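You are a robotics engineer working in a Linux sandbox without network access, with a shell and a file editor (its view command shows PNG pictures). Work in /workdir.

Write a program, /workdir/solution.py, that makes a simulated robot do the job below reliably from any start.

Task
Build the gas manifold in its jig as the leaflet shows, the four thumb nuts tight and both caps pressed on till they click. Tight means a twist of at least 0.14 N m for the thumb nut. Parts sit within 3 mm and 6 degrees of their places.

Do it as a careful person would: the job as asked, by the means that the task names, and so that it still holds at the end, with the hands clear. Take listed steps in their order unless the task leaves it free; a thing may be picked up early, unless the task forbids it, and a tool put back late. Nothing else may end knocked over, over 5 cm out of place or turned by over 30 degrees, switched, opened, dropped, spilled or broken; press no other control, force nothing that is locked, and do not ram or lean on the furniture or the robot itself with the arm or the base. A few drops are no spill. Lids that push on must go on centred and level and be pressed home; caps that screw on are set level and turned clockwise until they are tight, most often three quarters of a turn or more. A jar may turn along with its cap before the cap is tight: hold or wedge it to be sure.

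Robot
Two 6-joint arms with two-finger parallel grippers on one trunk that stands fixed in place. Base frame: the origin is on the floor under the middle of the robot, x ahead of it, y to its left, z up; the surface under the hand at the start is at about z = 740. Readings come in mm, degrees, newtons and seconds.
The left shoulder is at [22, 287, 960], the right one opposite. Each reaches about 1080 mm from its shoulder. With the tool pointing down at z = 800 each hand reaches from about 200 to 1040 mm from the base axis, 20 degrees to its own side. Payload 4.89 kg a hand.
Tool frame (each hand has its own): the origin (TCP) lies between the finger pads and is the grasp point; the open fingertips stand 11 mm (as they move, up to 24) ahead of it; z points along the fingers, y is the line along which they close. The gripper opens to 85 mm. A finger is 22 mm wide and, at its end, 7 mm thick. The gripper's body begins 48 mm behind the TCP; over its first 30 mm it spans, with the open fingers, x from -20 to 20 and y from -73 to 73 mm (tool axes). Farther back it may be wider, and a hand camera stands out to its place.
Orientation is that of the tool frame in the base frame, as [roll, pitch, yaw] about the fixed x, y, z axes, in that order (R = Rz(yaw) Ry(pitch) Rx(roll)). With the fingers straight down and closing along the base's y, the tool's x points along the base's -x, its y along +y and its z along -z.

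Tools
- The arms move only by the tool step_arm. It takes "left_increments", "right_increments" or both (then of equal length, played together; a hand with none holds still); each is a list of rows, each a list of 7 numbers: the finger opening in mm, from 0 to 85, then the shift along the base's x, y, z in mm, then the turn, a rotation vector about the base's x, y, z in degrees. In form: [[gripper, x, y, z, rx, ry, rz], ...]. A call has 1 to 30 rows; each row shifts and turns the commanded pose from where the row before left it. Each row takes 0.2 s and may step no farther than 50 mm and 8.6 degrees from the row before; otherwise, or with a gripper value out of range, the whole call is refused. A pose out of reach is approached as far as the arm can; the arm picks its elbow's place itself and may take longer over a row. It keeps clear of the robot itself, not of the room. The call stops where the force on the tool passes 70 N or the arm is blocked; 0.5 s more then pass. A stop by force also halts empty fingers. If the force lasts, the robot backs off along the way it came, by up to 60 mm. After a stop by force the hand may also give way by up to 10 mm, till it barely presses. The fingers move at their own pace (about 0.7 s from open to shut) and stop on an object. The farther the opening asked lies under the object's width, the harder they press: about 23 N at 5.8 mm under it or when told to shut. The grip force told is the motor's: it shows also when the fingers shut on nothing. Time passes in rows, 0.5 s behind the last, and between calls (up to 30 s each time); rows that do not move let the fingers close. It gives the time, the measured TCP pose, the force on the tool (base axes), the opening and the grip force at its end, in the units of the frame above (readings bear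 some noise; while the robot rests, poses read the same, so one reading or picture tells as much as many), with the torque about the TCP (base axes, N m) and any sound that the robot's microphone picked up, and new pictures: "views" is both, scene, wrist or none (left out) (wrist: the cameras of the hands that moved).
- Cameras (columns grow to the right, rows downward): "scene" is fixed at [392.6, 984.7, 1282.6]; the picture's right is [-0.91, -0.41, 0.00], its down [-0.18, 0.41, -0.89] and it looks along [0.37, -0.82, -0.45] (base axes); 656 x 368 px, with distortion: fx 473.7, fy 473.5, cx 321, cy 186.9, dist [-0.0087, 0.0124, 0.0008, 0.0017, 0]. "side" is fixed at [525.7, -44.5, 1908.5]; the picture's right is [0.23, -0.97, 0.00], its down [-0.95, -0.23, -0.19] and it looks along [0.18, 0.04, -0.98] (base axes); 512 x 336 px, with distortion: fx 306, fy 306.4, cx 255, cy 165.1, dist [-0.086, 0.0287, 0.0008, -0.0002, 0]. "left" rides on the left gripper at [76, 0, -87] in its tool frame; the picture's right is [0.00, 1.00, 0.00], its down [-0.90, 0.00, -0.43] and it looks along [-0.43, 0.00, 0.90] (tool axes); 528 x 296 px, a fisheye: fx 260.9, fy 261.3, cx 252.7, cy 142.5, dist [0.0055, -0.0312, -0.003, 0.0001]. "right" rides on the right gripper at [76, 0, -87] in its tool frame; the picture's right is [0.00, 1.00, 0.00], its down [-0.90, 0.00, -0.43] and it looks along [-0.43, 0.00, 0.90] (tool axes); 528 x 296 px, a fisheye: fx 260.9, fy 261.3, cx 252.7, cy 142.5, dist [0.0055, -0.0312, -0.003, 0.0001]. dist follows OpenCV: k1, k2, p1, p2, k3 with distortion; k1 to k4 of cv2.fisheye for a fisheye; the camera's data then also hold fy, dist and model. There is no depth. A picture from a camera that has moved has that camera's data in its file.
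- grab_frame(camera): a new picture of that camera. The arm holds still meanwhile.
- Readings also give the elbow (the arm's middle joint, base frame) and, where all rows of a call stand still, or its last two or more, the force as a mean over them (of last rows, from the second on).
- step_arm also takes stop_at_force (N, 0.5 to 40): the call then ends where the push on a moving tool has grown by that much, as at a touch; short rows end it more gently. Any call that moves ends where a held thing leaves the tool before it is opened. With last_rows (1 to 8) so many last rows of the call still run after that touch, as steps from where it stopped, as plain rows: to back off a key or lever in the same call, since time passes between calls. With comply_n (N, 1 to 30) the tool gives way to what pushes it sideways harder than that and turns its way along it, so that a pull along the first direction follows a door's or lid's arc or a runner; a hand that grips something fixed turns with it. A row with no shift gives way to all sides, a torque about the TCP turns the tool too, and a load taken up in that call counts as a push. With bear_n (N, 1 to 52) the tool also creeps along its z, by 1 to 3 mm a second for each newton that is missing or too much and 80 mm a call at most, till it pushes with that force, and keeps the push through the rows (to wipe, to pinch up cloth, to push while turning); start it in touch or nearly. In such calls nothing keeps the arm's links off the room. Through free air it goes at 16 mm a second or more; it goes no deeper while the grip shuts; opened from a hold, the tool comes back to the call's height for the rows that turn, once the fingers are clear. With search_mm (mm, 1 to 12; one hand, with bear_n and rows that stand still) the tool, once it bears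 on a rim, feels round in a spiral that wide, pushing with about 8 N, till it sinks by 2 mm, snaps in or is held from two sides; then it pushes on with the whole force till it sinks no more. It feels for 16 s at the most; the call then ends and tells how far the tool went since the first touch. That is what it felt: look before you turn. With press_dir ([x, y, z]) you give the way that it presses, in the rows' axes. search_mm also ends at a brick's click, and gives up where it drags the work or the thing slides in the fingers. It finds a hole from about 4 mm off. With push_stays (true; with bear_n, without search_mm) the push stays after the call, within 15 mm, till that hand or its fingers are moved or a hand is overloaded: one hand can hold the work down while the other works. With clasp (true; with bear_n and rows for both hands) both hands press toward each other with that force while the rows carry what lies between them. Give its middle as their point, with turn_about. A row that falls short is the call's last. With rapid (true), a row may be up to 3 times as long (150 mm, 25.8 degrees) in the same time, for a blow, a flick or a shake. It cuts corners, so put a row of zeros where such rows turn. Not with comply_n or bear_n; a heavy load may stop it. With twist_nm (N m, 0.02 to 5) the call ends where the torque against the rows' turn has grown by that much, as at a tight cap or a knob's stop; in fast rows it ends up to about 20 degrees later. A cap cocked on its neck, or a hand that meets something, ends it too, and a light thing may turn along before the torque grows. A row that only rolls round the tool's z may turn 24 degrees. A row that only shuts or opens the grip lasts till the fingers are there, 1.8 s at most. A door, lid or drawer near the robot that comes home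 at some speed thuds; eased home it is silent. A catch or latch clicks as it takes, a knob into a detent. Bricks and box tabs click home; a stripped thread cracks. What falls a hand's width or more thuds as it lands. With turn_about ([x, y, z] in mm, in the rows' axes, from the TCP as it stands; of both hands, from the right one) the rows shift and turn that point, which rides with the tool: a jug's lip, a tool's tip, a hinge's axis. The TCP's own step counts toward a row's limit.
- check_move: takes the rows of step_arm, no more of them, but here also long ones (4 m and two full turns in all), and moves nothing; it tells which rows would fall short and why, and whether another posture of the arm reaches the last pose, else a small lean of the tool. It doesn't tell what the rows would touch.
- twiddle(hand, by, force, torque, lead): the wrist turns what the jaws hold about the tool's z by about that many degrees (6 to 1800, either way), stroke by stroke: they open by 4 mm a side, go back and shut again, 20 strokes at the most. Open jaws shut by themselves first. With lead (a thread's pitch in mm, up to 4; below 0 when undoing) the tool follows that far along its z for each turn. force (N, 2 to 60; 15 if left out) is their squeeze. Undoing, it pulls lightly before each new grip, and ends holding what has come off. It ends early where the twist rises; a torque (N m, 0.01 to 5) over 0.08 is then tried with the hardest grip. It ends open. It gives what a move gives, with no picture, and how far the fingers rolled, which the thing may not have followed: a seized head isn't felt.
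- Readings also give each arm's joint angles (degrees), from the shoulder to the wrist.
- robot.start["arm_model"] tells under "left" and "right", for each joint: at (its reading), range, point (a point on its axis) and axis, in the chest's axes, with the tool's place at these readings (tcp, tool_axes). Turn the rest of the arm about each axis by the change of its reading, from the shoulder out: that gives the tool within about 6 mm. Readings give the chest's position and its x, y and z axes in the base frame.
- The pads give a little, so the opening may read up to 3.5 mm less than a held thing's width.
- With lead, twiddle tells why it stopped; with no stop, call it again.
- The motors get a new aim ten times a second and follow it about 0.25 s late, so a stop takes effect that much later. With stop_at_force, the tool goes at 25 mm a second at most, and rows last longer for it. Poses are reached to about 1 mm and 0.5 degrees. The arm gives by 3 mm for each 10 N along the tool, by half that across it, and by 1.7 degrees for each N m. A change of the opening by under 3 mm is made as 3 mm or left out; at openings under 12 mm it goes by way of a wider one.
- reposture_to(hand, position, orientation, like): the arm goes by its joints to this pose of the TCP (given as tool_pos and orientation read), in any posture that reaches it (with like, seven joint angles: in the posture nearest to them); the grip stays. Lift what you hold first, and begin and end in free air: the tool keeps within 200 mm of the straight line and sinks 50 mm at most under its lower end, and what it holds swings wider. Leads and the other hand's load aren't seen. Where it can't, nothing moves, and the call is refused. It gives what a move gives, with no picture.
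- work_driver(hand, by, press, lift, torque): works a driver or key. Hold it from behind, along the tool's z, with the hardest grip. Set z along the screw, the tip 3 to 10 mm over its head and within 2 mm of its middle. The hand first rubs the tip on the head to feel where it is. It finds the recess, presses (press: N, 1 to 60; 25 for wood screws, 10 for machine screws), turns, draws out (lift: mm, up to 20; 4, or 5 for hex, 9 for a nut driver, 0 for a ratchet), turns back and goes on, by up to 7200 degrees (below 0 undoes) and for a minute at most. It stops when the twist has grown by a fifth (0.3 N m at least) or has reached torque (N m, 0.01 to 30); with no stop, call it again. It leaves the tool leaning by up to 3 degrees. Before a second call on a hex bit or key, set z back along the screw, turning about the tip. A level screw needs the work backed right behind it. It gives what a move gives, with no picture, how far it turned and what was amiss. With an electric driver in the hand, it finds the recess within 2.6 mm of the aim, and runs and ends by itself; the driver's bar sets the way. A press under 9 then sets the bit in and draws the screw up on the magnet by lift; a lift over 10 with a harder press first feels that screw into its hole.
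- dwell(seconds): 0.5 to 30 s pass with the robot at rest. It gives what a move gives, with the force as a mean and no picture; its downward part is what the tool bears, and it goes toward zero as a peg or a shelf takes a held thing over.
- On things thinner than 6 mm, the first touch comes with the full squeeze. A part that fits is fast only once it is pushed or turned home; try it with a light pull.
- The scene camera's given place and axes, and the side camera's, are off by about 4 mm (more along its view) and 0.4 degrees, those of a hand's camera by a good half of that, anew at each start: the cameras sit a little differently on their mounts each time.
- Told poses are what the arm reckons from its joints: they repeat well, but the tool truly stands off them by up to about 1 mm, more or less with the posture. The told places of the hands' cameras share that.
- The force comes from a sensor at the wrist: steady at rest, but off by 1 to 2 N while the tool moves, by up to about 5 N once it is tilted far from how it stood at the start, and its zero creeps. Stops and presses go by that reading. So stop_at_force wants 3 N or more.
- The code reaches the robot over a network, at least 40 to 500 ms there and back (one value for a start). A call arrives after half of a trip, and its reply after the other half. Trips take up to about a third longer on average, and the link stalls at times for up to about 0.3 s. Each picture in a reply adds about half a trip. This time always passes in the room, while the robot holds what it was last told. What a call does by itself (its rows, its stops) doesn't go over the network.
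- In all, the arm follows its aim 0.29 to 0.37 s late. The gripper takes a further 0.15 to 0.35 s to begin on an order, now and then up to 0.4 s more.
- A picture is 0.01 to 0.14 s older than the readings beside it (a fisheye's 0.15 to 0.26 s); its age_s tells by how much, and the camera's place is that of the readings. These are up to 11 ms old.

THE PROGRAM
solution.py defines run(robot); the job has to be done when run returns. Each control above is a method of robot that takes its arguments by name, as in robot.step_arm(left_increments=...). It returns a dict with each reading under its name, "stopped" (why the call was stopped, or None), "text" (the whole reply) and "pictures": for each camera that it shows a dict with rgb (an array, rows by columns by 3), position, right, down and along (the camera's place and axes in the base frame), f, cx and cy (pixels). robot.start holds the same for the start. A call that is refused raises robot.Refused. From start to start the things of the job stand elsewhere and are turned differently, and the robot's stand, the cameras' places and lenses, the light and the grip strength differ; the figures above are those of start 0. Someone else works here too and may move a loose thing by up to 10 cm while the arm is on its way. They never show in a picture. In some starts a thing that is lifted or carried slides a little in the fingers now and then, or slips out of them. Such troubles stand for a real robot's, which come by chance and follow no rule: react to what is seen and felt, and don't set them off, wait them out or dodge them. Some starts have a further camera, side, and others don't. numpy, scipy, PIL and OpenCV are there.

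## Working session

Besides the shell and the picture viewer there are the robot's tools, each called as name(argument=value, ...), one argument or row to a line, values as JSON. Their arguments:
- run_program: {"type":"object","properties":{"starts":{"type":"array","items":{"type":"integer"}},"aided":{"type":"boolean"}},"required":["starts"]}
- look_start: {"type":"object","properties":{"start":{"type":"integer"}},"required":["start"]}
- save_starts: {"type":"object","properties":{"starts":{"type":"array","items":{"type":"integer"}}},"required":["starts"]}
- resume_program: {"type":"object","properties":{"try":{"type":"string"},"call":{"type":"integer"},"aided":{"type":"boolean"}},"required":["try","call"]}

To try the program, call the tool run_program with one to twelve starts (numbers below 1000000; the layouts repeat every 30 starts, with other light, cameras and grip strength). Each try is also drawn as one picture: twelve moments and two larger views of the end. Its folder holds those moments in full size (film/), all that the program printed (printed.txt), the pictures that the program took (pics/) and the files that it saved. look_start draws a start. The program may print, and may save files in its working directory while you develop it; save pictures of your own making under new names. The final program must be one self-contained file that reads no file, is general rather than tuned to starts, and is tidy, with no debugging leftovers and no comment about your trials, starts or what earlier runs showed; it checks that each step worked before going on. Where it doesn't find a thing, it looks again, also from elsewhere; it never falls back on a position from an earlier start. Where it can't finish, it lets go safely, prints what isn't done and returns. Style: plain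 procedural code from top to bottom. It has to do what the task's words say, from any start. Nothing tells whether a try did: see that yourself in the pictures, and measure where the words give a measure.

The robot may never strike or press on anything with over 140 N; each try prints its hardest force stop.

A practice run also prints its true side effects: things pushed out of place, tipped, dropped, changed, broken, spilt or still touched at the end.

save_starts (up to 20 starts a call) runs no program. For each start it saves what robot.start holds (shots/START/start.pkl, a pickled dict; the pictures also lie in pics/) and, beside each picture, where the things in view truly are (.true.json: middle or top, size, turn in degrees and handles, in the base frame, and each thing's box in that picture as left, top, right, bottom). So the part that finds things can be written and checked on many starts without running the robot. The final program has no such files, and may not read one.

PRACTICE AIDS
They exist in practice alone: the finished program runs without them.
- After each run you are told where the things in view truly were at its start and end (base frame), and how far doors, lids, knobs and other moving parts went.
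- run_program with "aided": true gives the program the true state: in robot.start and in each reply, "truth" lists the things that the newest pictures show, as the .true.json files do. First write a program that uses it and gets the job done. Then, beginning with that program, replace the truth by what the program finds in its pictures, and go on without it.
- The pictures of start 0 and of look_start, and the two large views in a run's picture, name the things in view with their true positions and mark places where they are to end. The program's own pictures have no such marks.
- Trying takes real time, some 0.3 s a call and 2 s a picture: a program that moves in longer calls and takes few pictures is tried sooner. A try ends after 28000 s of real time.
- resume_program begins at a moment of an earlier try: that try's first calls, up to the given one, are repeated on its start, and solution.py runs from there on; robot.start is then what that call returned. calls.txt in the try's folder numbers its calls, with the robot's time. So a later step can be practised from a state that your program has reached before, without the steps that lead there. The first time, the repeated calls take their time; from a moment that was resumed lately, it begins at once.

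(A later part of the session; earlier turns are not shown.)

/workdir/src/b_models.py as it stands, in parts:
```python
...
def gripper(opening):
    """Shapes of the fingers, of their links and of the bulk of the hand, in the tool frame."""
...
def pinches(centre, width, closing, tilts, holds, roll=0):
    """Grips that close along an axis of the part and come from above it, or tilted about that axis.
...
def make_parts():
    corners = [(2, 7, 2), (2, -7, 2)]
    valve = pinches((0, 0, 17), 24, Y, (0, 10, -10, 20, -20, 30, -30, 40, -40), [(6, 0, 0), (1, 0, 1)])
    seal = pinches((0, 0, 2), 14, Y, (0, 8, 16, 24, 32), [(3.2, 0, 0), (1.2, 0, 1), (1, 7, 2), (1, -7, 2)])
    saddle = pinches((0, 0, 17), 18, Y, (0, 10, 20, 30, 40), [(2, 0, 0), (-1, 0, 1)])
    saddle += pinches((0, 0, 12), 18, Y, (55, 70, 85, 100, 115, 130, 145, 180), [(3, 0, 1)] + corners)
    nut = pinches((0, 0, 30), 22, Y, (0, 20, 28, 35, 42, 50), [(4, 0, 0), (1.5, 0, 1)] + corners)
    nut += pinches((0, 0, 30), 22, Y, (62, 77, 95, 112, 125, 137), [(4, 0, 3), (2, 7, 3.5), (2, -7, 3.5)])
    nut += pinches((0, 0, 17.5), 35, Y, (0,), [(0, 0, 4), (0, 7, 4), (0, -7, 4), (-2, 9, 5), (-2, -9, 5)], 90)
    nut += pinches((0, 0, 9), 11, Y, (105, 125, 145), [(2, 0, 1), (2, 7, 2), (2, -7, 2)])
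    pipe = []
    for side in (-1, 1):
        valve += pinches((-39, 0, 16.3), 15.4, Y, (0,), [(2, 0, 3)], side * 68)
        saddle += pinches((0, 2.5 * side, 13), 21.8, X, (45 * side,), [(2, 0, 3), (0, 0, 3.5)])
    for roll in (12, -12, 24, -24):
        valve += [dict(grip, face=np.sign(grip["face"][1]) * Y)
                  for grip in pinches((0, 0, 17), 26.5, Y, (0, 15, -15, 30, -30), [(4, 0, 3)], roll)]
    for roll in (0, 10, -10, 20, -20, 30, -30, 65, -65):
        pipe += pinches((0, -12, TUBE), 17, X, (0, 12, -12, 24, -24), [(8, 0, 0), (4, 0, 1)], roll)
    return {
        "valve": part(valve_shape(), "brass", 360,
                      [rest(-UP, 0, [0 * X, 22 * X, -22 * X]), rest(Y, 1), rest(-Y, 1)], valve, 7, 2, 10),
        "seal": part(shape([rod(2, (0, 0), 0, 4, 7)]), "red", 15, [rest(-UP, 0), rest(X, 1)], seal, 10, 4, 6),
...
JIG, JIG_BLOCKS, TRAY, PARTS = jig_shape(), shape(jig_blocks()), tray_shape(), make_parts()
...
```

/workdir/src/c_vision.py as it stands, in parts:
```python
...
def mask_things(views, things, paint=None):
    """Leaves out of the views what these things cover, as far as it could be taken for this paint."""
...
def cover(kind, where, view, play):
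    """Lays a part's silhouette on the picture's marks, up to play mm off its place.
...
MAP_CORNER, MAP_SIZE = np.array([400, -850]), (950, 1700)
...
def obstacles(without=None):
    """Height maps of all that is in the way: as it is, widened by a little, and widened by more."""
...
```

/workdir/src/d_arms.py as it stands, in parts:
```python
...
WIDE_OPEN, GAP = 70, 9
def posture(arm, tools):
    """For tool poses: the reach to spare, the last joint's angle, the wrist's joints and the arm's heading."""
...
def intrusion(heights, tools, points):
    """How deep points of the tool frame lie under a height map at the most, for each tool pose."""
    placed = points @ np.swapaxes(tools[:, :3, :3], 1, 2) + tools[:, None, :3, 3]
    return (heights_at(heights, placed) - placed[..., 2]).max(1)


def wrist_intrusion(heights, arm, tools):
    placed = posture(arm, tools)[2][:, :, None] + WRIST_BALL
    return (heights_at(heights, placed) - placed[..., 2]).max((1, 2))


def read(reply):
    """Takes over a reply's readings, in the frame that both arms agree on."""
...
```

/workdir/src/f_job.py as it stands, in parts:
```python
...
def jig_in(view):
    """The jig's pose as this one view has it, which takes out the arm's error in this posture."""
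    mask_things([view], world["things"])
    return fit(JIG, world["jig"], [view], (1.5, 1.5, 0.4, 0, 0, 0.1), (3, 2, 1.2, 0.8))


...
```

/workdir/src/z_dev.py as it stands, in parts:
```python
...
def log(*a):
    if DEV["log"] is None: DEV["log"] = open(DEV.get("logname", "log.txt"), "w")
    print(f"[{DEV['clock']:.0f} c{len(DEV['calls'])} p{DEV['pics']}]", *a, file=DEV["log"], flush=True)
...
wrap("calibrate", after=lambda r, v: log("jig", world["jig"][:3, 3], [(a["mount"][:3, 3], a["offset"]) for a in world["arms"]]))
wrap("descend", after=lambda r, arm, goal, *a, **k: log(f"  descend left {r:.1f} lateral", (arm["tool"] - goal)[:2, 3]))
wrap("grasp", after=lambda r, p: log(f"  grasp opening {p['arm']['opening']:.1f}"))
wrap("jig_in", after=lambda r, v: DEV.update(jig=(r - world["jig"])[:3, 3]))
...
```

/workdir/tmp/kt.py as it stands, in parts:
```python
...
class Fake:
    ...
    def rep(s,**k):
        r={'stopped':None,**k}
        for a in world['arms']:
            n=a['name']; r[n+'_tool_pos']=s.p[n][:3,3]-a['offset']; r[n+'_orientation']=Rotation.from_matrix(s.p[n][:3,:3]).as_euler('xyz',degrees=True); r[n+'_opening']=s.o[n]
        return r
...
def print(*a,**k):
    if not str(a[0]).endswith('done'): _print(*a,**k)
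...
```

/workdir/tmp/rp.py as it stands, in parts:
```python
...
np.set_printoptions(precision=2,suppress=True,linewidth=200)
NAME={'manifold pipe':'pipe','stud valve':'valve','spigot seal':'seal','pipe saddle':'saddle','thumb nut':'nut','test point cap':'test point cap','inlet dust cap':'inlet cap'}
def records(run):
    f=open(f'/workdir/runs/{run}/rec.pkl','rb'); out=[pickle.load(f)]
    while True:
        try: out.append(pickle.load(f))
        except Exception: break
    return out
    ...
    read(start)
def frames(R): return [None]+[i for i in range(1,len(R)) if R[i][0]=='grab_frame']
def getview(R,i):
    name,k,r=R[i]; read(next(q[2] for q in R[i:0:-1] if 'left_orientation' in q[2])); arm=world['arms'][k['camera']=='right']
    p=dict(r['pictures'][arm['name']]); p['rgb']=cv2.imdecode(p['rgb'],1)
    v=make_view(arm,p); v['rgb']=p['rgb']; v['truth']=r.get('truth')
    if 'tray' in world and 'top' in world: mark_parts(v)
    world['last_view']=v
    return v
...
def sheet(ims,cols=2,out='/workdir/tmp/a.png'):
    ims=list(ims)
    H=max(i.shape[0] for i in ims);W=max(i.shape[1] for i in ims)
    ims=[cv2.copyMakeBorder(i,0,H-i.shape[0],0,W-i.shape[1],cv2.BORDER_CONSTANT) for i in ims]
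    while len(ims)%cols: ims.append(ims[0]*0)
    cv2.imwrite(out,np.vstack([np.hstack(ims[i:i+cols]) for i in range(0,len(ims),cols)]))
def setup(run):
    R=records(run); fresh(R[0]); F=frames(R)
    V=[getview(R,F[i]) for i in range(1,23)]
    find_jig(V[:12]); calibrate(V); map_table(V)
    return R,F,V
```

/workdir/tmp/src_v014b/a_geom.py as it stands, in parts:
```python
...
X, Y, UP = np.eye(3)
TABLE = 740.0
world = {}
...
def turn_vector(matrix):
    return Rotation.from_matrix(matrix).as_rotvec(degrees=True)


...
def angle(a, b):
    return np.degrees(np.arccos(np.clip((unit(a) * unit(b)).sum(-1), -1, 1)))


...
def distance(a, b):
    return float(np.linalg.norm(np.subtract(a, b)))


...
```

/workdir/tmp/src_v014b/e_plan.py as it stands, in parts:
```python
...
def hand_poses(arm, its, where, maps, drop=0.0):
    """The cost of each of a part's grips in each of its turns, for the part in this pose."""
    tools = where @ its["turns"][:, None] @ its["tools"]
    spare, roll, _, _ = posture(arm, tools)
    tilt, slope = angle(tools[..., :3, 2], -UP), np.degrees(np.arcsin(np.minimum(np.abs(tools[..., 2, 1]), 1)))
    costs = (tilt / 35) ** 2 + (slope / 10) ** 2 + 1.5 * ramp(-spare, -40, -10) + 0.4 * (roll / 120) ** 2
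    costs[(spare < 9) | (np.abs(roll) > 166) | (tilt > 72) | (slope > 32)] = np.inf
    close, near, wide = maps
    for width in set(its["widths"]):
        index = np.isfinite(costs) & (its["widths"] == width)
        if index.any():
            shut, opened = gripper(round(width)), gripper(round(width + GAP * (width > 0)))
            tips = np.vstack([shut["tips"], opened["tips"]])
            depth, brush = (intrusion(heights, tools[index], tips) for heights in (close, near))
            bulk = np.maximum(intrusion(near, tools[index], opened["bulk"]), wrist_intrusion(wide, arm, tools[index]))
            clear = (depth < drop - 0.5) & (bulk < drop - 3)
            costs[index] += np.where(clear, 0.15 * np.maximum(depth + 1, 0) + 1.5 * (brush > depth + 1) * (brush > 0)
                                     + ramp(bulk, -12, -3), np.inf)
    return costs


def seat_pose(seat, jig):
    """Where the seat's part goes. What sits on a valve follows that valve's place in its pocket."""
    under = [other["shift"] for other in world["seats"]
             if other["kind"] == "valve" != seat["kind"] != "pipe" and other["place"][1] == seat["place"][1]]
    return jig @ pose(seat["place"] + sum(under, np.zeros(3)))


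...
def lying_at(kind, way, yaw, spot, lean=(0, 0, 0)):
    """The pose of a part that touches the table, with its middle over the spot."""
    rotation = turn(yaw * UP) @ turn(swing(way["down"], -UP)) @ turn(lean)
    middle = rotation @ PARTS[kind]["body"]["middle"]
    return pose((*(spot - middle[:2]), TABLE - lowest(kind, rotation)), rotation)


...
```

View /workdir/tmp/a.png

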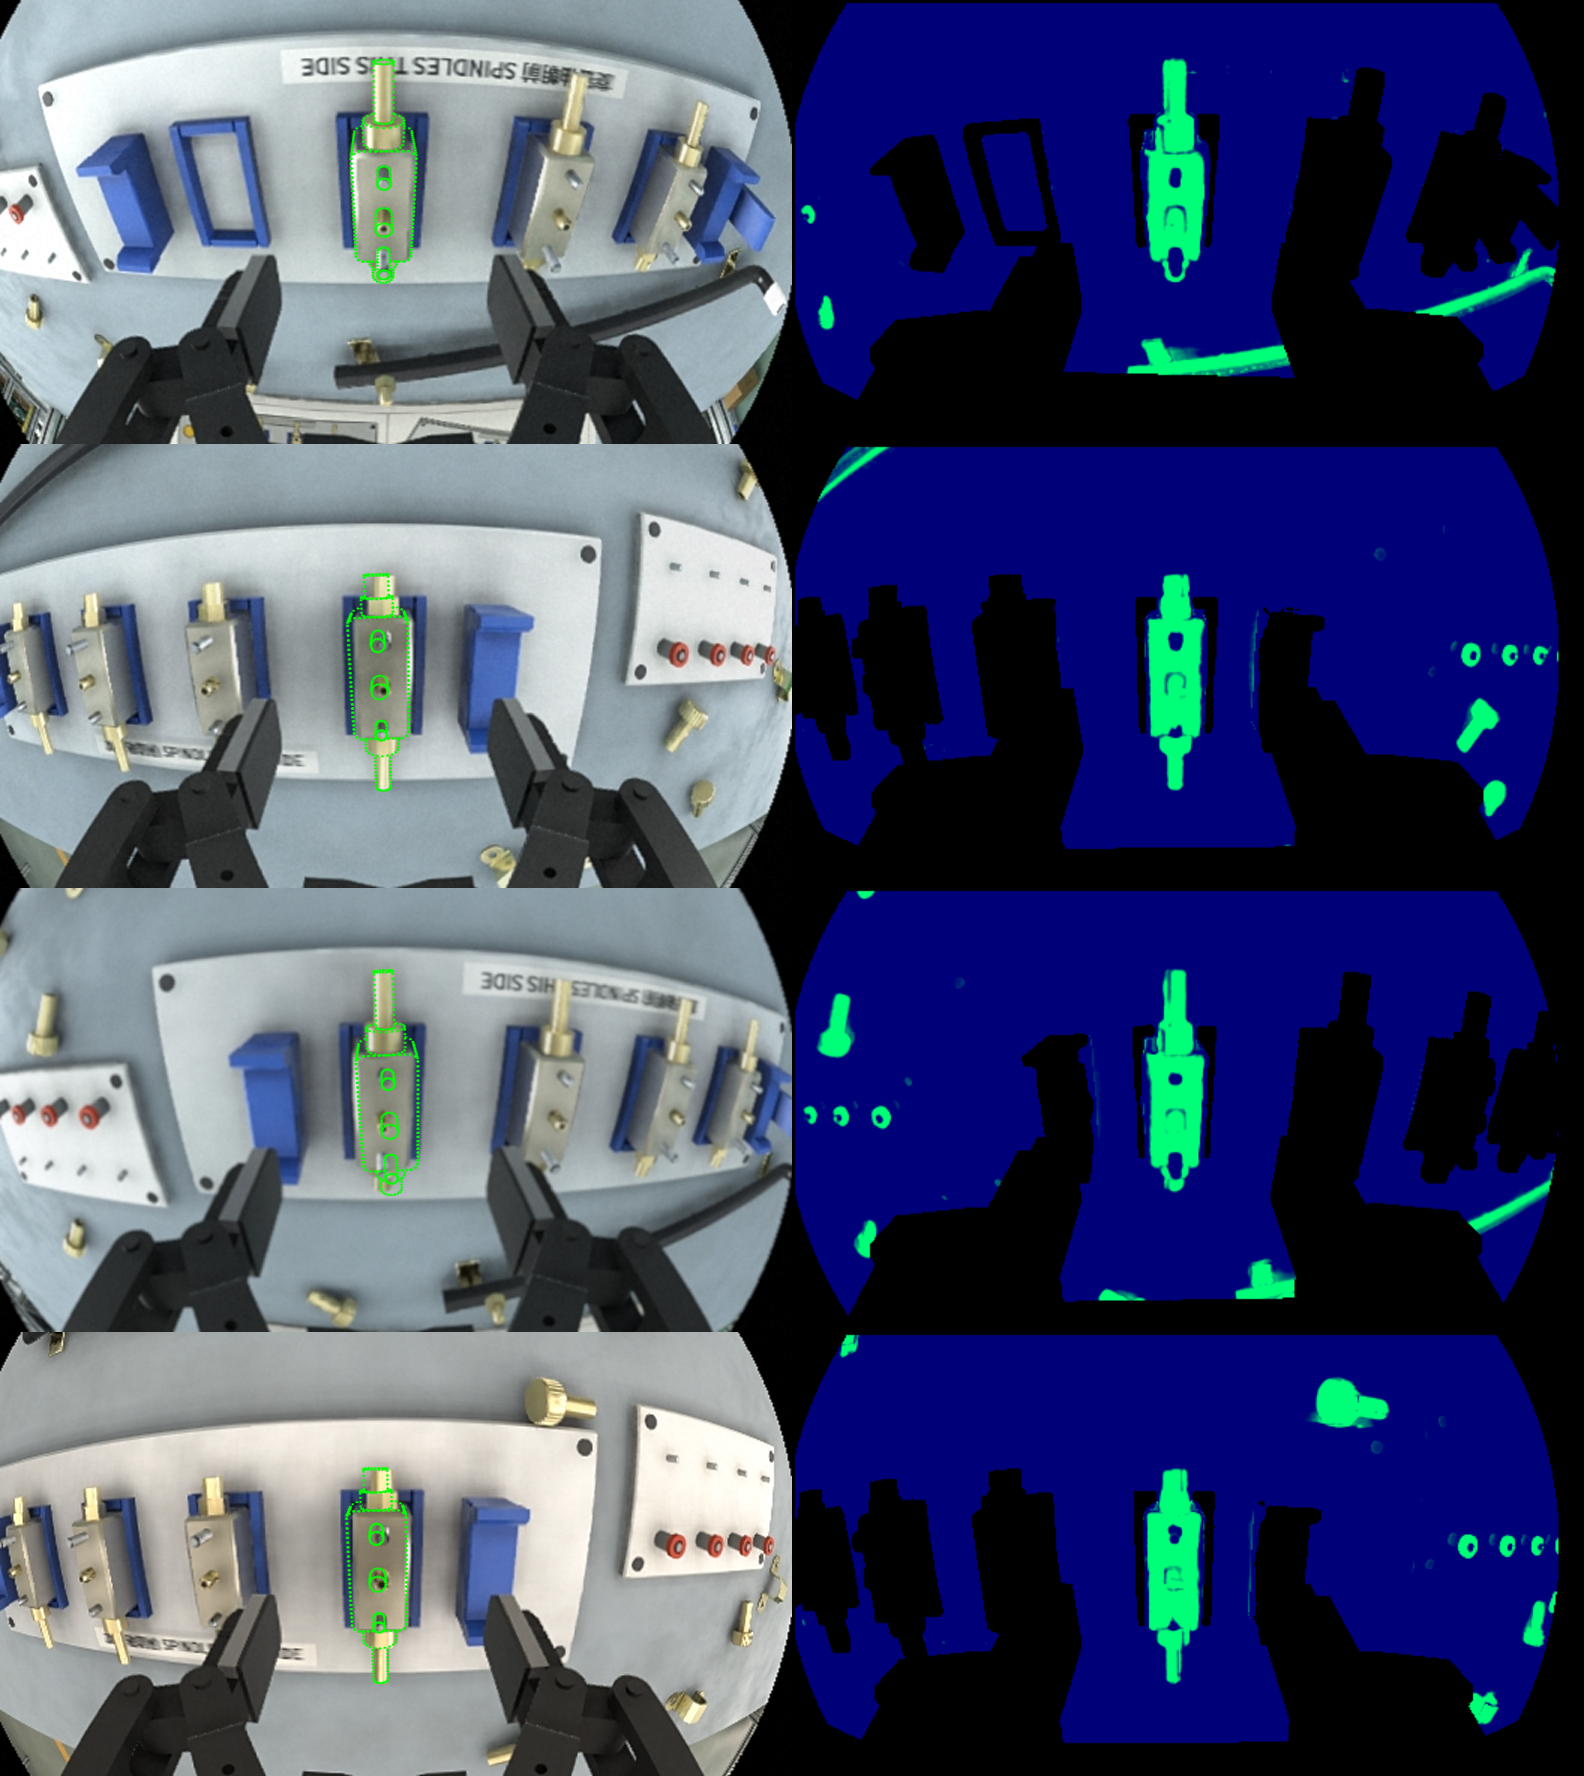

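```bash
cd /workdir/tmp; cat > t4.py <<'EOF'
exec(open('rp.py').read())
import re
for run in sys.argv[1:]:
  R,F,V=setup(run); n=0; out=[]
  for line in open(f'../runs/{run}/log.txt'):
    m=re.match(r'\[\d+ c\d+ p(\d+)\]   seated (\w+)',line)
    if not m: continue
    v=getview(R,F[int(m[1])]); seat=world['seats'][n]
    world['things']=[{'kind':s['kind'],'pose':seat_pose(s,world['jig'])} for s in world['seats'][:n]]
    its=PARTS[seat['kind']]; jig=jig_in(v); mask_things([v],world['things'],its['paint'])
    (both,either,shown),shift=cover(seat['kind'],seat_pose(seat,jig),v,6)
    out.append(f"{seat['kind'][0]} {both/(either+.05):.2f} {shift[:2].round(1)}")
    n+=m[2]=='True'
  print(run,' | '.join(out),flush=True)
EOF
(python t4.py 014_start6 014_start9 014_start18 014_start28 > o1.txt & python t4.py 017_start1 017_start11 017_start17 017_start22 > o2.txt; wait); cat o1.txt o2.txt
```

```text
014_start6 v 0.71 [-0. -0.] | v 0.72 [0.  1.3] | v 0.72 [-0. -0.] | v 0.73 [-0.  0.] | s 0.82 [-0.8 -0.6] | s 0.86 [1.5 0.4] | s 0.86 [ 0.9 -0.4] | s 0.86 [ 0.5 -1.9]
014_start9 v 0.73 [-0.  0.] | v 0.76 [-0.7  0.6] | v 0.76 [-0.7 -0. ] | v 0.74 [-0.   0.6] | s 0.86 [0.8 0. ] | s 0.83 [ 0.8 -0. ] | s 0.88 [ 1. -1.] | s 0.85 [0.5 0.8]
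014_start18 v 0.72 [-0.  -1.2] | v 0.75 [-0.7 -1.3] | v 0.75 [ 0. -0.] | v 0.77 [-0.   1.3] | s 0.86 [0.7 0.4] | s 0.87 [0.5 0.8] | s 0.86 [0.7 0.2] | s 0.86 [0.4 1.5]
014_start28 v 0.73 [-0. -0.] | v 0.75 [-0. -0.] | v 0.77 [-0. -0.] | v 0.74 [-0.7 -0.6] | s 0.86 [ 1.5 -0. ] | s 0.86 [0.  0.7] | s 0.82 [1.  0.4] | s 0.84 [-0.8 -0.2]
017_start1 v 0.69 [ 0.7 -1.2] | v 0.73 [-0.7 -0.6] | v 0.73 [-0.7 -0.6] | v 0.77 [0.7 0.6] | v 0.73 [-0.7 -0.6] | v 0.73 [-0.7  0. ] | v 0.74 [-0.7 -0.6] | v 0.73 [-0.7 -0.6] | v 0.73 [-1.4  0. ] | v 0.73 [-0.7 -0.6] | v 0.73 [-0.7 -0.6] | v 0.73 [-0.7 -0.6] | v 0.73 [-0.7  0. ] | v 0.73 [-0.7 -0. ] | v 0.73 [-0.7 -0.6] | v 0.72 [-0.7 -0.6]
017_start11 v 0.71 [-0.7 -0.6] | v 0.74 [-0.7 -0.6] | v 0.75 [-0.7  0.6] | v 0.74 [-0.7  0. ] | s 0.86 [-0.8 -0.2] | s 0.87 [-0.7 -0.2] | s 0.87 [ 0.2 -0.6] | s 0.87 [ 0. -0.]
017_start17 v 0.72 [-0.7 -1.3] | v 0.74 [-0.7 -0.6] | v 0.74 [-0.7 -0.6] | v 0.77 [ 0.7 -0. ] | v 0.75 [ 0.  -1.2] | s 0.87 [0.7 0.2] | s 0.86 [1.9 1.2] | s 0.86 [0.7 0.2] | s 0.86 [0.7 0.2]
017_start22 v 0.73 [0.  0.6] | v 0.77 [-0.7 -1.3] | v 0.77 [-0.7 -0.6] | v 0.73 [ 1.4 -0.6] | s 0.83 [-0.  -0.6] | s 0.86 [ 0.9 -0.4] | s 0.87 [0.7 0.2] | s 0.88 [ 0. -0.]
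```

```bash
cd /workdir; for s in 17 22; do echo == $s; grep -E "descend left|went since|heard|rolled|##|plan relay|grasp op|hover" runs/017_start$s/log.txt | sed -e 's/\[[0-9]* c[0-9]* p[0-9]*\]//; s/step_arm.*touch.:/S/; s/twiddle the twist at the wrist rose to the torque asked for/TT/; s/descend left/d/; s/lateral.*//; s/hover jig.*true-est/h/; s/hover jig.*/h?/; s/{.fingers rolled.://; s/twiddle//; s/grasp opening/g/; s/plan relay.*/RELAY/' | tr -s ' ' | tr -d '\n' | sed 's/done/\n/g'; done
```

```text
== 17
 d -0.1  g 24.0 h [-0.8 0.1 0.7] tilt 1 d -0.5  ## valve at 112 mm: 
 d 0.5  g 24.0 h [ 0.1 -0.2 0.5] tilt 0 d -1.1  ## valve at 38 mm: 
 d -0.6  g 24.0 h [-0.2 0.2 0.9] tilt 0 d -0.9  ## valve at -38 mm: 
 d -0.7  g 24.0 h [ 0.6 0.8 -0.2] tilt 0 d -0.5  ## the valve doesn't sit right d 0.3  g 24.0 h [-1. 0. 0.1] tilt 0 d 0.1  ## valve at -112 mm: 
 d 0.2  g 14.4 h [-1. -0.1 1.8] tilt 7 d 1.3  ## seal at 112 mm: 
 d 0.7  g 14.1 h [-0.4 0.2 1.3] tilt 6 d 6.1  S [2.1, -0.2, -0.1]} ## seal at 38 mm: 
 d -0.9  g 14.1 h [-0.5 -0.1 0.2] tilt 0 d 0.8  ## seal at -38 mm: 
 d -0.5  g 13.1 h [ 0.2 -0.2 0.5] tilt 0 d 0.1  ## seal at -112 mm: 
 d 0.1  g 16.3 h [ 0.3 -1.1 0.2] tilt 0 d 0.4  d 0.4  d -0.0  ## pipe at 0 mm: 
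 d 0.3  g 17.9 h [0.9 0.7 0.3] tilt 0 d 6.2  d -0.2  ## saddle at 112 mm: 
 d 0.7  g 17.9 h [-0.6 -0.1 0.1] tilt 0 d 6.1  d 0.8  ## saddle at 38 mm: 
 d 0.2  g 17.9 h [-0.2 0.1 0.6] tilt 0 d 6.4  d 1.0  ## saddle at -38 mm: 
 d 0.1  g 21.8 h [ 0.5 -2.2 -0.1] tilt 0 d 0.6  d 0.5  ## saddle at -112 mm: 
 d 0.3  g 21.8 h [-0.3 -0. -0.1] tilt 1 d 1.0  d -0.7  720.0} 720.0} 720.0} TT 9.0} TT 1.0} d -3.9  ## nut at 112 mm: 
 d -0.3  g 21.8 h [0.2 0.1 1.3] tilt 0 d -1.4  d -0.3  720.0} 720.0} 720.0} TT 8.0} TT 1.0} d -3.7  ## nut at 38 mm: 
 RELAY RELAY d 0.4  g 34.9 d -0.1  d -0.1  g 21.8 h [-0.1 0.7 0.3] tilt 1 d -0.8  d -0.4  720.0} 720.0} 720.0} TT 9.0} TT 1.0} d -4.3  ## nut at -38 mm: 
 RELAY RELAY d 0.4  g 11.5 d 0.0  d 0.8  g 21.8 h? d -0.7  d 0.6  720.0} 720.0} 720.0} TT 19.0} TT 6.0} d -2.8  ## nut at -112 mm: 
 d -0.1  g 14.7 h? d 1.4  step_arm {'heard': 'snap'} d 0.5  ## test point cap at 146 mm: 
 d 0.6  g 26.9 h? d 0.3  step_arm {'heard': 'snap'} d 0.2  ## inlet cap at -197 mm: 
 ## The manifold is built.== 22
 d -0.1  g 23.9 h [-0.8 -0.5 0.4] tilt 0 d -0.6  ## valve at 112 mm: 
 d 0.7  g 23.9 h [-1. -0.2 -4.9] tilt 2 d 5.2  S [-0.3, -1.3, -0.3]} h [-1.4 -0.3 -4.7] tilt 1 d 4.7  S [0.6, -0.7, -0.3]} ## valve at 38 mm: 
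 d 0.4  g 23.9 h [-1.3 0.1 0.3] tilt 0 d -1.0  ## valve at -38 mm: 
 d 0.1  g 25.2 h [-1.4 -0.5 1.6] tilt 1 d 1.6  ## valve at -112 mm: 
 d -0.6  g 13.1 h [ 0.4 -0.6 0.1] tilt 1 d 9.3  S [-2.4, -2.7, 0.4]} ## seal at 112 mm: 
 d -0.7  g 14.4 h [ 0.2 -0.2 0.4] tilt 7 d 3.6  ## seal at 38 mm: 
 d -0.1  g 14.4 h [-0.7 -0.9 1.1] tilt 6 d -0.6  ## seal at -38 mm: 
 d 0.3  g 14.0 h [-0.3 -0.5 1.6] tilt 7 d -0.8  ## seal at -112 mm: 
 d -0.5  g 16.7 h [-0.1 0.2 -0.2] tilt 1 d -0.1  d 0.4  d 0.4  ## pipe at 0 mm: 
 d 0.5  g 18.0 h [-0.7 0.1 0.3] tilt 0 d 5.4  d 0.2  ## saddle at 112 mm: 
 d 0.6  g 18.0 h [-0.9 -0.6 -0.5] tilt 0 d 5.7  d 0.0  ## saddle at 38 mm: 
 d -0.4  g 18.0 h [-0.5 -0.2 0.3] tilt 0 d 6.6  d 0.1  ## saddle at -38 mm: 
 d -0.2  g 18.0 h [-0.9 -0.9 -0. ] tilt 1 d 7.0  d -0.6  ## saddle at -112 mm: 
 d 0.3  g 21.6 h [0.1 0.4 0.4] tilt 1 d 0.1  d -0.0  720.0} 720.0} 720.0} TT 10.0} TT 1.0} d -4.1  ## nut at 112 mm: 
 d 0.5  g 21.6 h [ 0.1 -0.3 0.5] tilt 1 d 0.1  d -0.1  720.0} 720.0} 720.0} TT 26.0} TT 1.0} d -4.4  ## nut at 38 mm: 
 d -0.2  g 21.6 h [ 0.1 -0.2 0.9] tilt 1 d -0.2  d -1.0  720.0} 720.0} 720.0} TT 9.0} TT 1.0} d -3.5  ## nut at -38 mm: 
 RELAY RELAY d 0.2  g 10.4 d -0.1  d 1.0  g 21.6 h [-0. -0.6 0.5] tilt 1 d -0.2  d -0.1  720.0} 720.0} 720.0} TT 10.0} TT 1.0} d -2.9  ## nut at -112 mm: 
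 d 0.5  g 14.8 h [-0.1 0.2 0.6] tilt 1 d 0.8  step_arm {'heard': 'snap'} d 0.6  ## test point cap at 146 mm: 
 d -0.3  g 26.8 h [-0.4 0.2 1. ] tilt 0 d 0.4  step_arm {'heard': 'snap'} d -0.6  ## inlet cap at -197 mm: 
 ## The manifold is built.
```

```bash
cd /workdir/tmp; cat > t5.py <<'EOF'
exec(open('kt.py').read().split("V=os.environ")[0])
ims=[]
for i,pt in ((4,(991,-75)),(24,(1061,-87)),(26,(918,-319)),(14,(1031,391)),(27,(953,-176)),(27,(1055,-105))):
    setup(i); t=min(world['things'],key=lambda t:distance(t['pose'][:2,3],pt))
    print(i,t['kind'],t['pose'][:3,3],'z',t['pose'][:3,2],'y',t['pose'][:3,1],t['score'],'leaflet',world['leaflet'][:2,3],turn_vector(world['leaflet'][:3,:3])[2].round(),'tray',world['tray'][:2,3])
    h=obstacles()[0]; c=(np.array(pt)-MAP_CORNER).astype(int)
    w=h[c[0]-130:c[0]+130,c[1]-130:c[1]+130][::-1,::-1]
    ims.append(cv2.resize(cv2.applyColorMap((np.clip((w-TABLE)/120,0,1)**.6*255).astype(np.uint8),cv2.COLORMAP_JET),None,fx=2,fy=2))
sheet(ims,3) if False else cv2.imwrite('a.png',np.vstack([np.hstack(ims[:3]),np.hstack(ims[3:])]))
EOF
python t5.py; grep -h "" ../runs/015_start14/log.txt | cut -c1-160 | head
```

```text
4 saddle [990.62 -75.49 740.03] z [0. 0. 1.] y [-1.    0.03  0.  ] 0.77858096 leaflet [1068.15  121.2 ] 6.0 tray [ 839.98 -224.62]
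24 nut [1076.67  -94.59  745.22] z [-0.88  0.42  0.21] y [-0.43 -0.9   0.  ] 0.7779783 leaflet [1035.71  212.93] 7.0 tray [ 839.36 -173.6 ]
26 nut [ 928.71 -332.55  745.35] z [-0.62  0.76  0.21] y [-0.77 -0.63  0.  ] 0.7241264 leaflet [1062.42  135.15] 2.0 tray [ 889.   -274.74]
14 valve [1009.39  388.16  752.02] z [ 0.89  0.46 -0.  ] y [ 0. -0.  1.] 0.8148943 leaflet [1079.31  202.88] 0.0 tray [ 889.73 -225.26]
27 saddle [ 952.57 -176.36  739.73] z [ 0. -0.  1.] y [-0.99 -0.17  0.  ] 0.8243829 leaflet [1023.05  179.59] -11.0 tray [ 839.69 -224.04]
27 saddle [1054.73 -105.31  739.92] z [-0. -0.  1.] y [-0.52 -0.85 -0.  ] 0.8618507 leaflet [1023.05  179.59] -11.0 tray [ 839.69 -224.04]
[90 c47 p22] jig [854.7 112.  740. ] [(array([-0.8,  0.1, -3. ]), array([ 0. ,  0. , -0.8])), (array([ 1.3, -1. ,  3.4]), array([-0.3,  0.5,  0.2]))]
[90 c47 p22] things 19 True
[90 c47 p22] 
```

View /workdir/tmp/a.png

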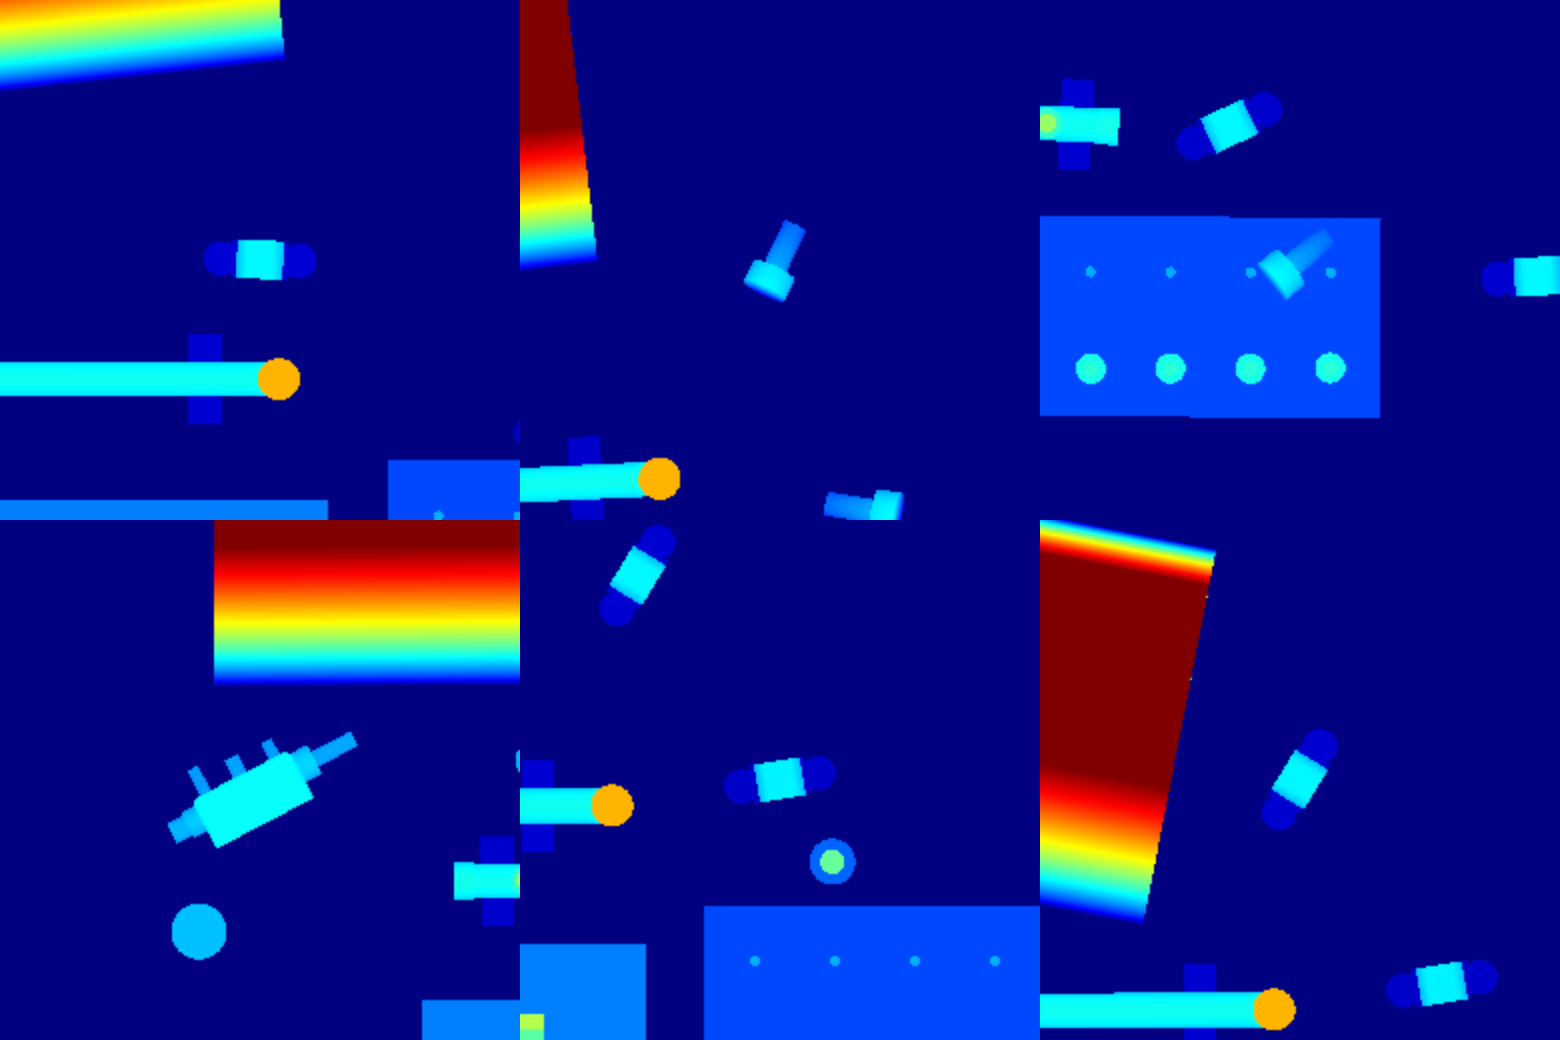

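```bash
cd /workdir/tmp; cat > t6.py <<'EOF'
exec(open('rp.py').read())
import glob,collections
C=collections.Counter()
for run in sorted(glob.glob('../runs/01[4567]_*')):
    R=records(os.path.basename(run)); T={}
    for q in R[1:60]:
        for u in q[2].get('truth') or []:
            T[u['name'],round(u['centre'][0]/8),round(u['centre'][1]/8)]=u
        if len([1 for x in R[1:R.index(q)+1] if x[0]=='grab_frame'])>=22 if False else False: break
    for u in T.values():
        C[u['name'],u['tilt']]+=1
        if u['name']!='thumb nut' and u['tilt']>3: print(run,u)
print(C)
EOF
python t6.py; cat > t7.py <<'EOF'
exec(open('kt.py').read().split("V=os.environ")[0])
for i,pt in ((4,(991,-75)),(24,(1061,-87)),(14,(1031,391)),(27,(953,-176)),(27,(1055,-105))):
    setup(i); F=Fake(); read(F.rep()); t=min(world['things'],key=lambda t:distance(t['pose'][:2,3],pt)); its=PARTS[t['kind']]
    if t['kind']!='valve': world['things']=[u for u in world['things'] if u['kind'] not in('pipe','valve')]
    maps=obstacles(t); print(i,t['kind'])
    for arm in world['arms']:
        tools=(t['pose']@its['turns'][:,None]@its['tools']).reshape(-1,4,4); W=np.tile(its['widths'],len(its['turns']))
        spare,roll,_,_=posture(arm,tools); tilt=angle(tools[:,:3,2],-UP); slope=np.degrees(np.arcsin(abs(tools[:,2,1]).clip(0,1)))
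        c=hand_poses(arm,its,t['pose'],maps).ravel(); print('  ',arm['name'],np.isfinite(c).sum())
        ok=np.flatnonzero((tilt<80)&(slope<32)); ok=ok[np.argsort(-spare[ok])][:5]
        for k in ok:
            if spare[k]<-15: continue
            g=gripper(round(W[k]+GAP))
            print(f"     w{W[k]} tilt {tilt[k]:.0f} spare {spare[k]:.0f} roll {roll[k]:.0f} tips {intrusion(maps[0],tools[k:k+1],g['tips'])[0]:.1f} bulk {intrusion(maps[1],tools[k:k+1],g['bulk'])[0]:.1f} wrist {wrist_intrusion(maps[2],arm,tools[k:k+1])[0]:.1f} cost {c[k]:.1f}")
EOF
python t7.py
```

```text
Counter({('spigot seal', 0): 104, ('pipe saddle', 0): 104, ('stud valve', 0): 102, ('thumb nut', 77): 58, ('thumb nut', 78): 27, ('manifold pipe', 0): 26, ('inlet dust cap', 0): 10, ('test point cap', 0): 9, ('thumb nut', 180): 3, ('stud valve', 1): 2, ('thumb nut', 90): 1, ('leaflet', 0): 1})
4 saddle
   left 0
     w21.8 tilt 45 spare 5 roll -163 tips -5.8 bulk -30.5 wrist -45.9 cost inf
     w21.8 tilt 45 spare 5 roll 17 tips -5.8 bulk 5.6 wrist -45.9 cost inf
     w21.8 tilt 45 spare 5 roll 17 tips -5.8 bulk 5.6 wrist -45.9 cost inf
     w21.8 tilt 45 spare 5 roll -163 tips -5.8 bulk -30.5 wrist -45.9 cost inf
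     w21.8 tilt 45 spare 3 roll 17 tips -4.4 bulk 7.0 wrist -44.5 cost inf
   right 0
     w21.8 tilt 45 spare 72 roll 167 tips -5.8 bulk -30.5 wrist -60.1 cost inf
     w21.8 tilt 45 spare 72 roll -13 tips -5.8 bulk 5.6 wrist -60.1 cost inf
     w21.8 tilt 45 spare 72 roll -13 tips -5.8 bulk 5.6 wrist -60.1 cost inf
     w21.8 tilt 45 spare 72 roll 167 tips -5.8 bulk -30.5 wrist -60.1 cost inf
     w21.8 tilt 45 spare 71 roll -13 tips -4.4 bulk 7.0 wrist -58.7 cost inf
24 nut
   left 0
   right 0
     w22 tilt 43 spare 25 roll 128 tips 8.1 bulk -10.4 wrist -45.5 cost inf
     w22 tilt 43 spare 25 roll -52 tips 8.1 bulk -10.4 wrist -45.5 cost inf
     w22 tilt 43 spare 24 roll -52 tips 4.3 bulk -14.1 wrist -49.2 cost inf
     w22 tilt 43 spare 24 roll 128 tips 4.3 bulk -14.1 wrist -49.2 cost inf
     w22 tilt 49 spare 24 roll -53 tips 9.5 bulk -5.9 wrist -22.8 cost inf
14 valve
   left 0
   right 0
27 saddle
   left 0
   right 0
     w21.8 tilt 45 spare 153 roll -178 tips -5.5 bulk 3.0 wrist -47.1 cost inf
     w21.8 tilt 45 spare 153 roll 2 tips -5.5 bulk 3.0 wrist -47.1 cost inf
     w21.8 tilt 45 spare 153 roll 2 tips -5.5 bulk 3.0 wrist -47.1 cost inf
     w21.8 tilt 45 spare 153 roll -178 tips -5.5 bulk 3.0 wrist -47.1 cost inf
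     w21.8 tilt 45 spare 152 roll 2 tips -4.1 bulk 4.4 wrist -45.7 cost inf
27 saddle
   left 0
   right 0
     w21.8 tilt 45 spare 1 roll -133 tips -5.7 bulk -30.4 wrist -85.2 cost inf
     w21.8 tilt 45 spare 1 roll 47 tips -5.7 bulk -24.9 wrist -85.2 cost inf
     w21.8 tilt 45 spare 1 roll 47 tips -5.7 bulk -24.9 wrist -85.2 cost inf
     w21.8 tilt 45 spare 1 roll -133 tips -5.7 bulk -30.4 wrist -85.2 cost inf
     w21.8 tilt 45 spare -0 roll 47 tips -4.3 bulk -23.5 wrist -83.7 cost inf
```

```bash
cd /workdir; python - <<'EOF'
p='src/b_models.py'; s=open(p).read()
s=s.replace('''        saddle += pinches((0, 2.5 * side, 13), 21.8, X, (45 * side,), [(2, 0, 3), (0, 0, 3.5)])
''','''        saddle += pinches((0, 2.5 * side, 13), 21.8, X, side * np.array([8, 22, 34, 45, 56, 66]),
                          [(2, 0, 3), (0, 0, 3.5)])
''')
s=s.replace("(0, 10, 20, 30, 40), [(2, 0, 0), (-1, 0, 1)])","(0, 10, 20, 30, 40, 48), [(2, 0, 0), (-1, 0, 1)])")
open(p,'w').write(s)
EOF
cd tmp; cat > cov2.py <<'EOF'
exec(open('kt.py').read().split("V=os.environ")[0])
setup(3); F=world['robot']=Fake(); read(F.rep())
world['things']=[]; world['fixed'][:]=TABLE; maps=obstacles(); arm=world['arms'][1]
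src=open('../src/e_plan.py').read(); exec(src.replace('(spare < 9)','(spare < LIM)'))
for kind in sys.argv[1:]:
    its=PARTS[kind]
    for way in its['rests']:
        print(kind,way['down'])
        for a in (-8,12):
            row=[]
            for yaw in range(0,360,15):
                LIM=5; r=1110
                while r>=900:
                    w=lying_at(kind,way,yaw,np.array([22,-287])+r*np.array([np.cos(np.radians(a)),np.sin(np.radians(a))]))
                    if np.isfinite(hand_poses(arm,its,w,maps)).any(): break
                    r-=15
                row.append(r)
            print('  ',a,*row,flush=True)
EOF
(python cov2.py nut valve > o1.txt & python cov2.py saddle seal 'test point cap' 'inlet cap' > o2.txt; wait); cat o1.txt o2.txt
```

```text
nut [ 0.98  0.   -0.21]
   -8 1110 1110 1110 1095 1110 1110 1110 1095 1080 1095 1110 1110 1110 1110 1110 1095 1065 1095 1110 1110 1110 1095 1110 1110
   12 1065 1080 1080 1065 1050 1050 1065 1065 1050 1050 1035 1065 1080 1080 1080 1080 1065 1035 1035 1050 1065 1065 1050 1050
nut [0. 0. 1.]
   -8 1110 1110 1110 1110 1110 1110 1110 1110 1110 1110 1110 1110 1110 1110 1110 1110 1110 1110 1110 1110 1110 1110 1110 1110
   12 1080 1080 1080 1080 1080 1080 1080 1080 1080 1080 1080 1080 1080 1080 1080 1080 1080 1080 1080 1080 1080 1080 1080 1080
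nut [-0. -0. -1.]
   -8 1110 1110 1110 1110 1110 1110 1110 1110 1110 1110 1110 1110 1110 1110 1110 1110 1110 1110 1110 1110 1110 1110 1110 1110
   12 1080 1080 1080 1080 1080 1080 1080 1080 1080 1080 1080 1080 1080 1080 1080 1080 1080 1080 1080 1080 1080 1080 1080 1080
valve [-0. -0. -1.]
   -8 1110 1095 1080 1065 1065 1065 1065 1065 1080 1080 1095 1110 1110 1110 1095 1080 1080 1065 1065 1065 1065 1065 1080 1095
   12 1050 1050 1050 1050 1035 1020 1020 1020 1020 1020 1035 1035 1050 1065 1065 1050 1035 1035 1020 1020 1020 1020 1020 1035
valve [0. 1. 0.]
   -8 990 1020 1035 1050 1050 1050 1050 1035 1020 990 975 945 915 900 885 885 885 885 885 885 885 915 930 960
   12 900 930 960 975 990 1005 1005 1005 990 975 960 930 915 885 885 885 885 885 885 885 885 885 885 885
valve [-0. -1. -0.]
   -8 990 960 930 900 885 885 885 885 885 885 885 900 915 945 975 990 1020 1035 1050 1050 1050 1050 1035 1020
   12 975 945 930 900 885 885 885 885 885 885 885 885 885 885 885 915 945 960 975 990 1005 1005 1005 990
saddle [-0. -0. -1.]
   -8 1110 1110 1110 1080 1095 1110 1110 1110 1110 1080 1095 1110 1110 1110 1110 1080 1095 1110 1110 1110 1110 1080 1095 1110
   12 1065 1080 1080 1065 1035 1035 1050 1065 1065 1065 1035 1035 1065 1080 1080 1065 1035 1035 1050 1065 1065 1065 1035 1035
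saddle [0. 1. 0.]
   -8 960 990 1005 1035 1050 1065 1065 1065 1050 1035 1005 990 960 930 900 885 885 885 885 885 885 885 900 930
   12 885 900 930 960 975 990 1005 1020 1020 1005 990 975 945 915 885 885 885 885 885 885 885 885 885 885
saddle [0.7  0.   0.72]
   -8 1110 1110 1095 1065 1035 990 960 990 1035 1065 1095 1110 1110 1110 1110 1080 1035 990 960 990 1035 1065 1095 1110
   12 1050 1065 1065 1050 1035 1005 960 915 930 975 1005 1035 1065 1080 1080 1065 1035 1005 960 915 930 960 1005 1035
saddle [0. 0. 1.]
   -8 1110 1110 1095 1080 1035 990 960 990 1035 1065 1095 1110 1110 1110 1095 1080 1035 990 960 990 1035 1065 1095 1110
   12 1065 1065 1065 1065 1035 1005 960 915 930 975 1005 1035 1065 1065 1065 1065 1035 1005 960 915 930 975 1005 1035
seal [-0. -0. -1.]
   -8 975 975 975 975 975 975 975 975 975 975 975 975 975 975 975 975 975 975 975 975 975 975 975 975
   12 915 915 915 915 915 915 915 915 915 915 915 915 915 915 915 915 915 915 915 915 915 915 915 915
seal [1. 0. 0.]
   -8 885 885 885 885 885 885 930 990 1020 1065 1095 885 885 1110 1095 1080 1035 990 915 885 885 885 885 885
   12 885 885 885 885 885 885 885 885 915 960 1005 1035 885 885 885 1065 1035 1005 960 900 885 885 885 885
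test point cap [-0. -0. -1.]
   -8 1110 1110 1110 1110 1110 1110 1110 1110 1110 1110 1110 1110 1110 1110 1110 1110 1110 1110 1110 1110 1110 1110 1110 1110
   12 1065 1065 1065 1065 1065 1065 1065 1065 1065 1065 1065 1065 1065 1065 1065 1065 1065 1065 1065 1065 1065 1065 1065 1065
test point cap [1. 0. 0.]
   -8 1110 1110 1095 1065 1035 990 945 990 1035 1065 1080 1110 1110 1110 1095 1065 1035 990 945 990 1035 1065 1095 1110
   12 1050 1065 1065 1050 1035 1005 960 915 930 960 1005 1035 1050 1065 1065 1050 1035 1005 960 915 930 960 1005 1035
test point cap [0. 0. 1.]
   -8 1110 1110 1110 1110 1110 1110 1110 1110 1110 1110 1110 1110 1110 1110 1110 1110 1110 1110 1110 1110 1110 1110 1110 1110
   12 1065 1065 1065 1065 1065 1065 1065 1065 1065 1065 1065 1065 1065 1065 1065 1065 1065 1065 1065 1065 1065 1065 1065 1065
inlet cap [-0. -0. -1.]
   -8 1110 1110 1110 1110 1110 1110 1110 1110 1110 1110 1110 1110 1110 1110 1110 1110 1110 1110 1110 1110 1110 1110 1110 1110
   12 1065 1065 1065 1065 1065 1065 1065 1065 1065 1065 1065 1065 1065 1065 1065 1065 1065 1065 1065 1065 1065 1065 1065 1065
inlet cap [1. 0. 0.]
   -8 1110 1110 1110 1095 1080 1035 990 1035 1065 1095 1110 1110 1110 1110 1110 1095 1065 1035 990 1035 1065 1095 1110 1110
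   12 1065 1065 1065 1065 1050 1035 1005 960 975 1005 1035 1050 1065 1065 1065 1065 1050 1035 1005 960 975 1005 1035 1050
inlet cap [0. 0. 1.]
   -8 1110 1110 1110 1110 1110 1110 1110 1110 1110 1110 1110 1110 1110 1110 1110 1110 1110 1110 1110 1110 1110 1110 1110 1110
   12 1065 1065 1065 1065 1065 1065 1065 1065 1065 1065 1065 1065 1065 1065 1065 1065 1065 1065 1065 1065 1065 1065 1065 1065
```

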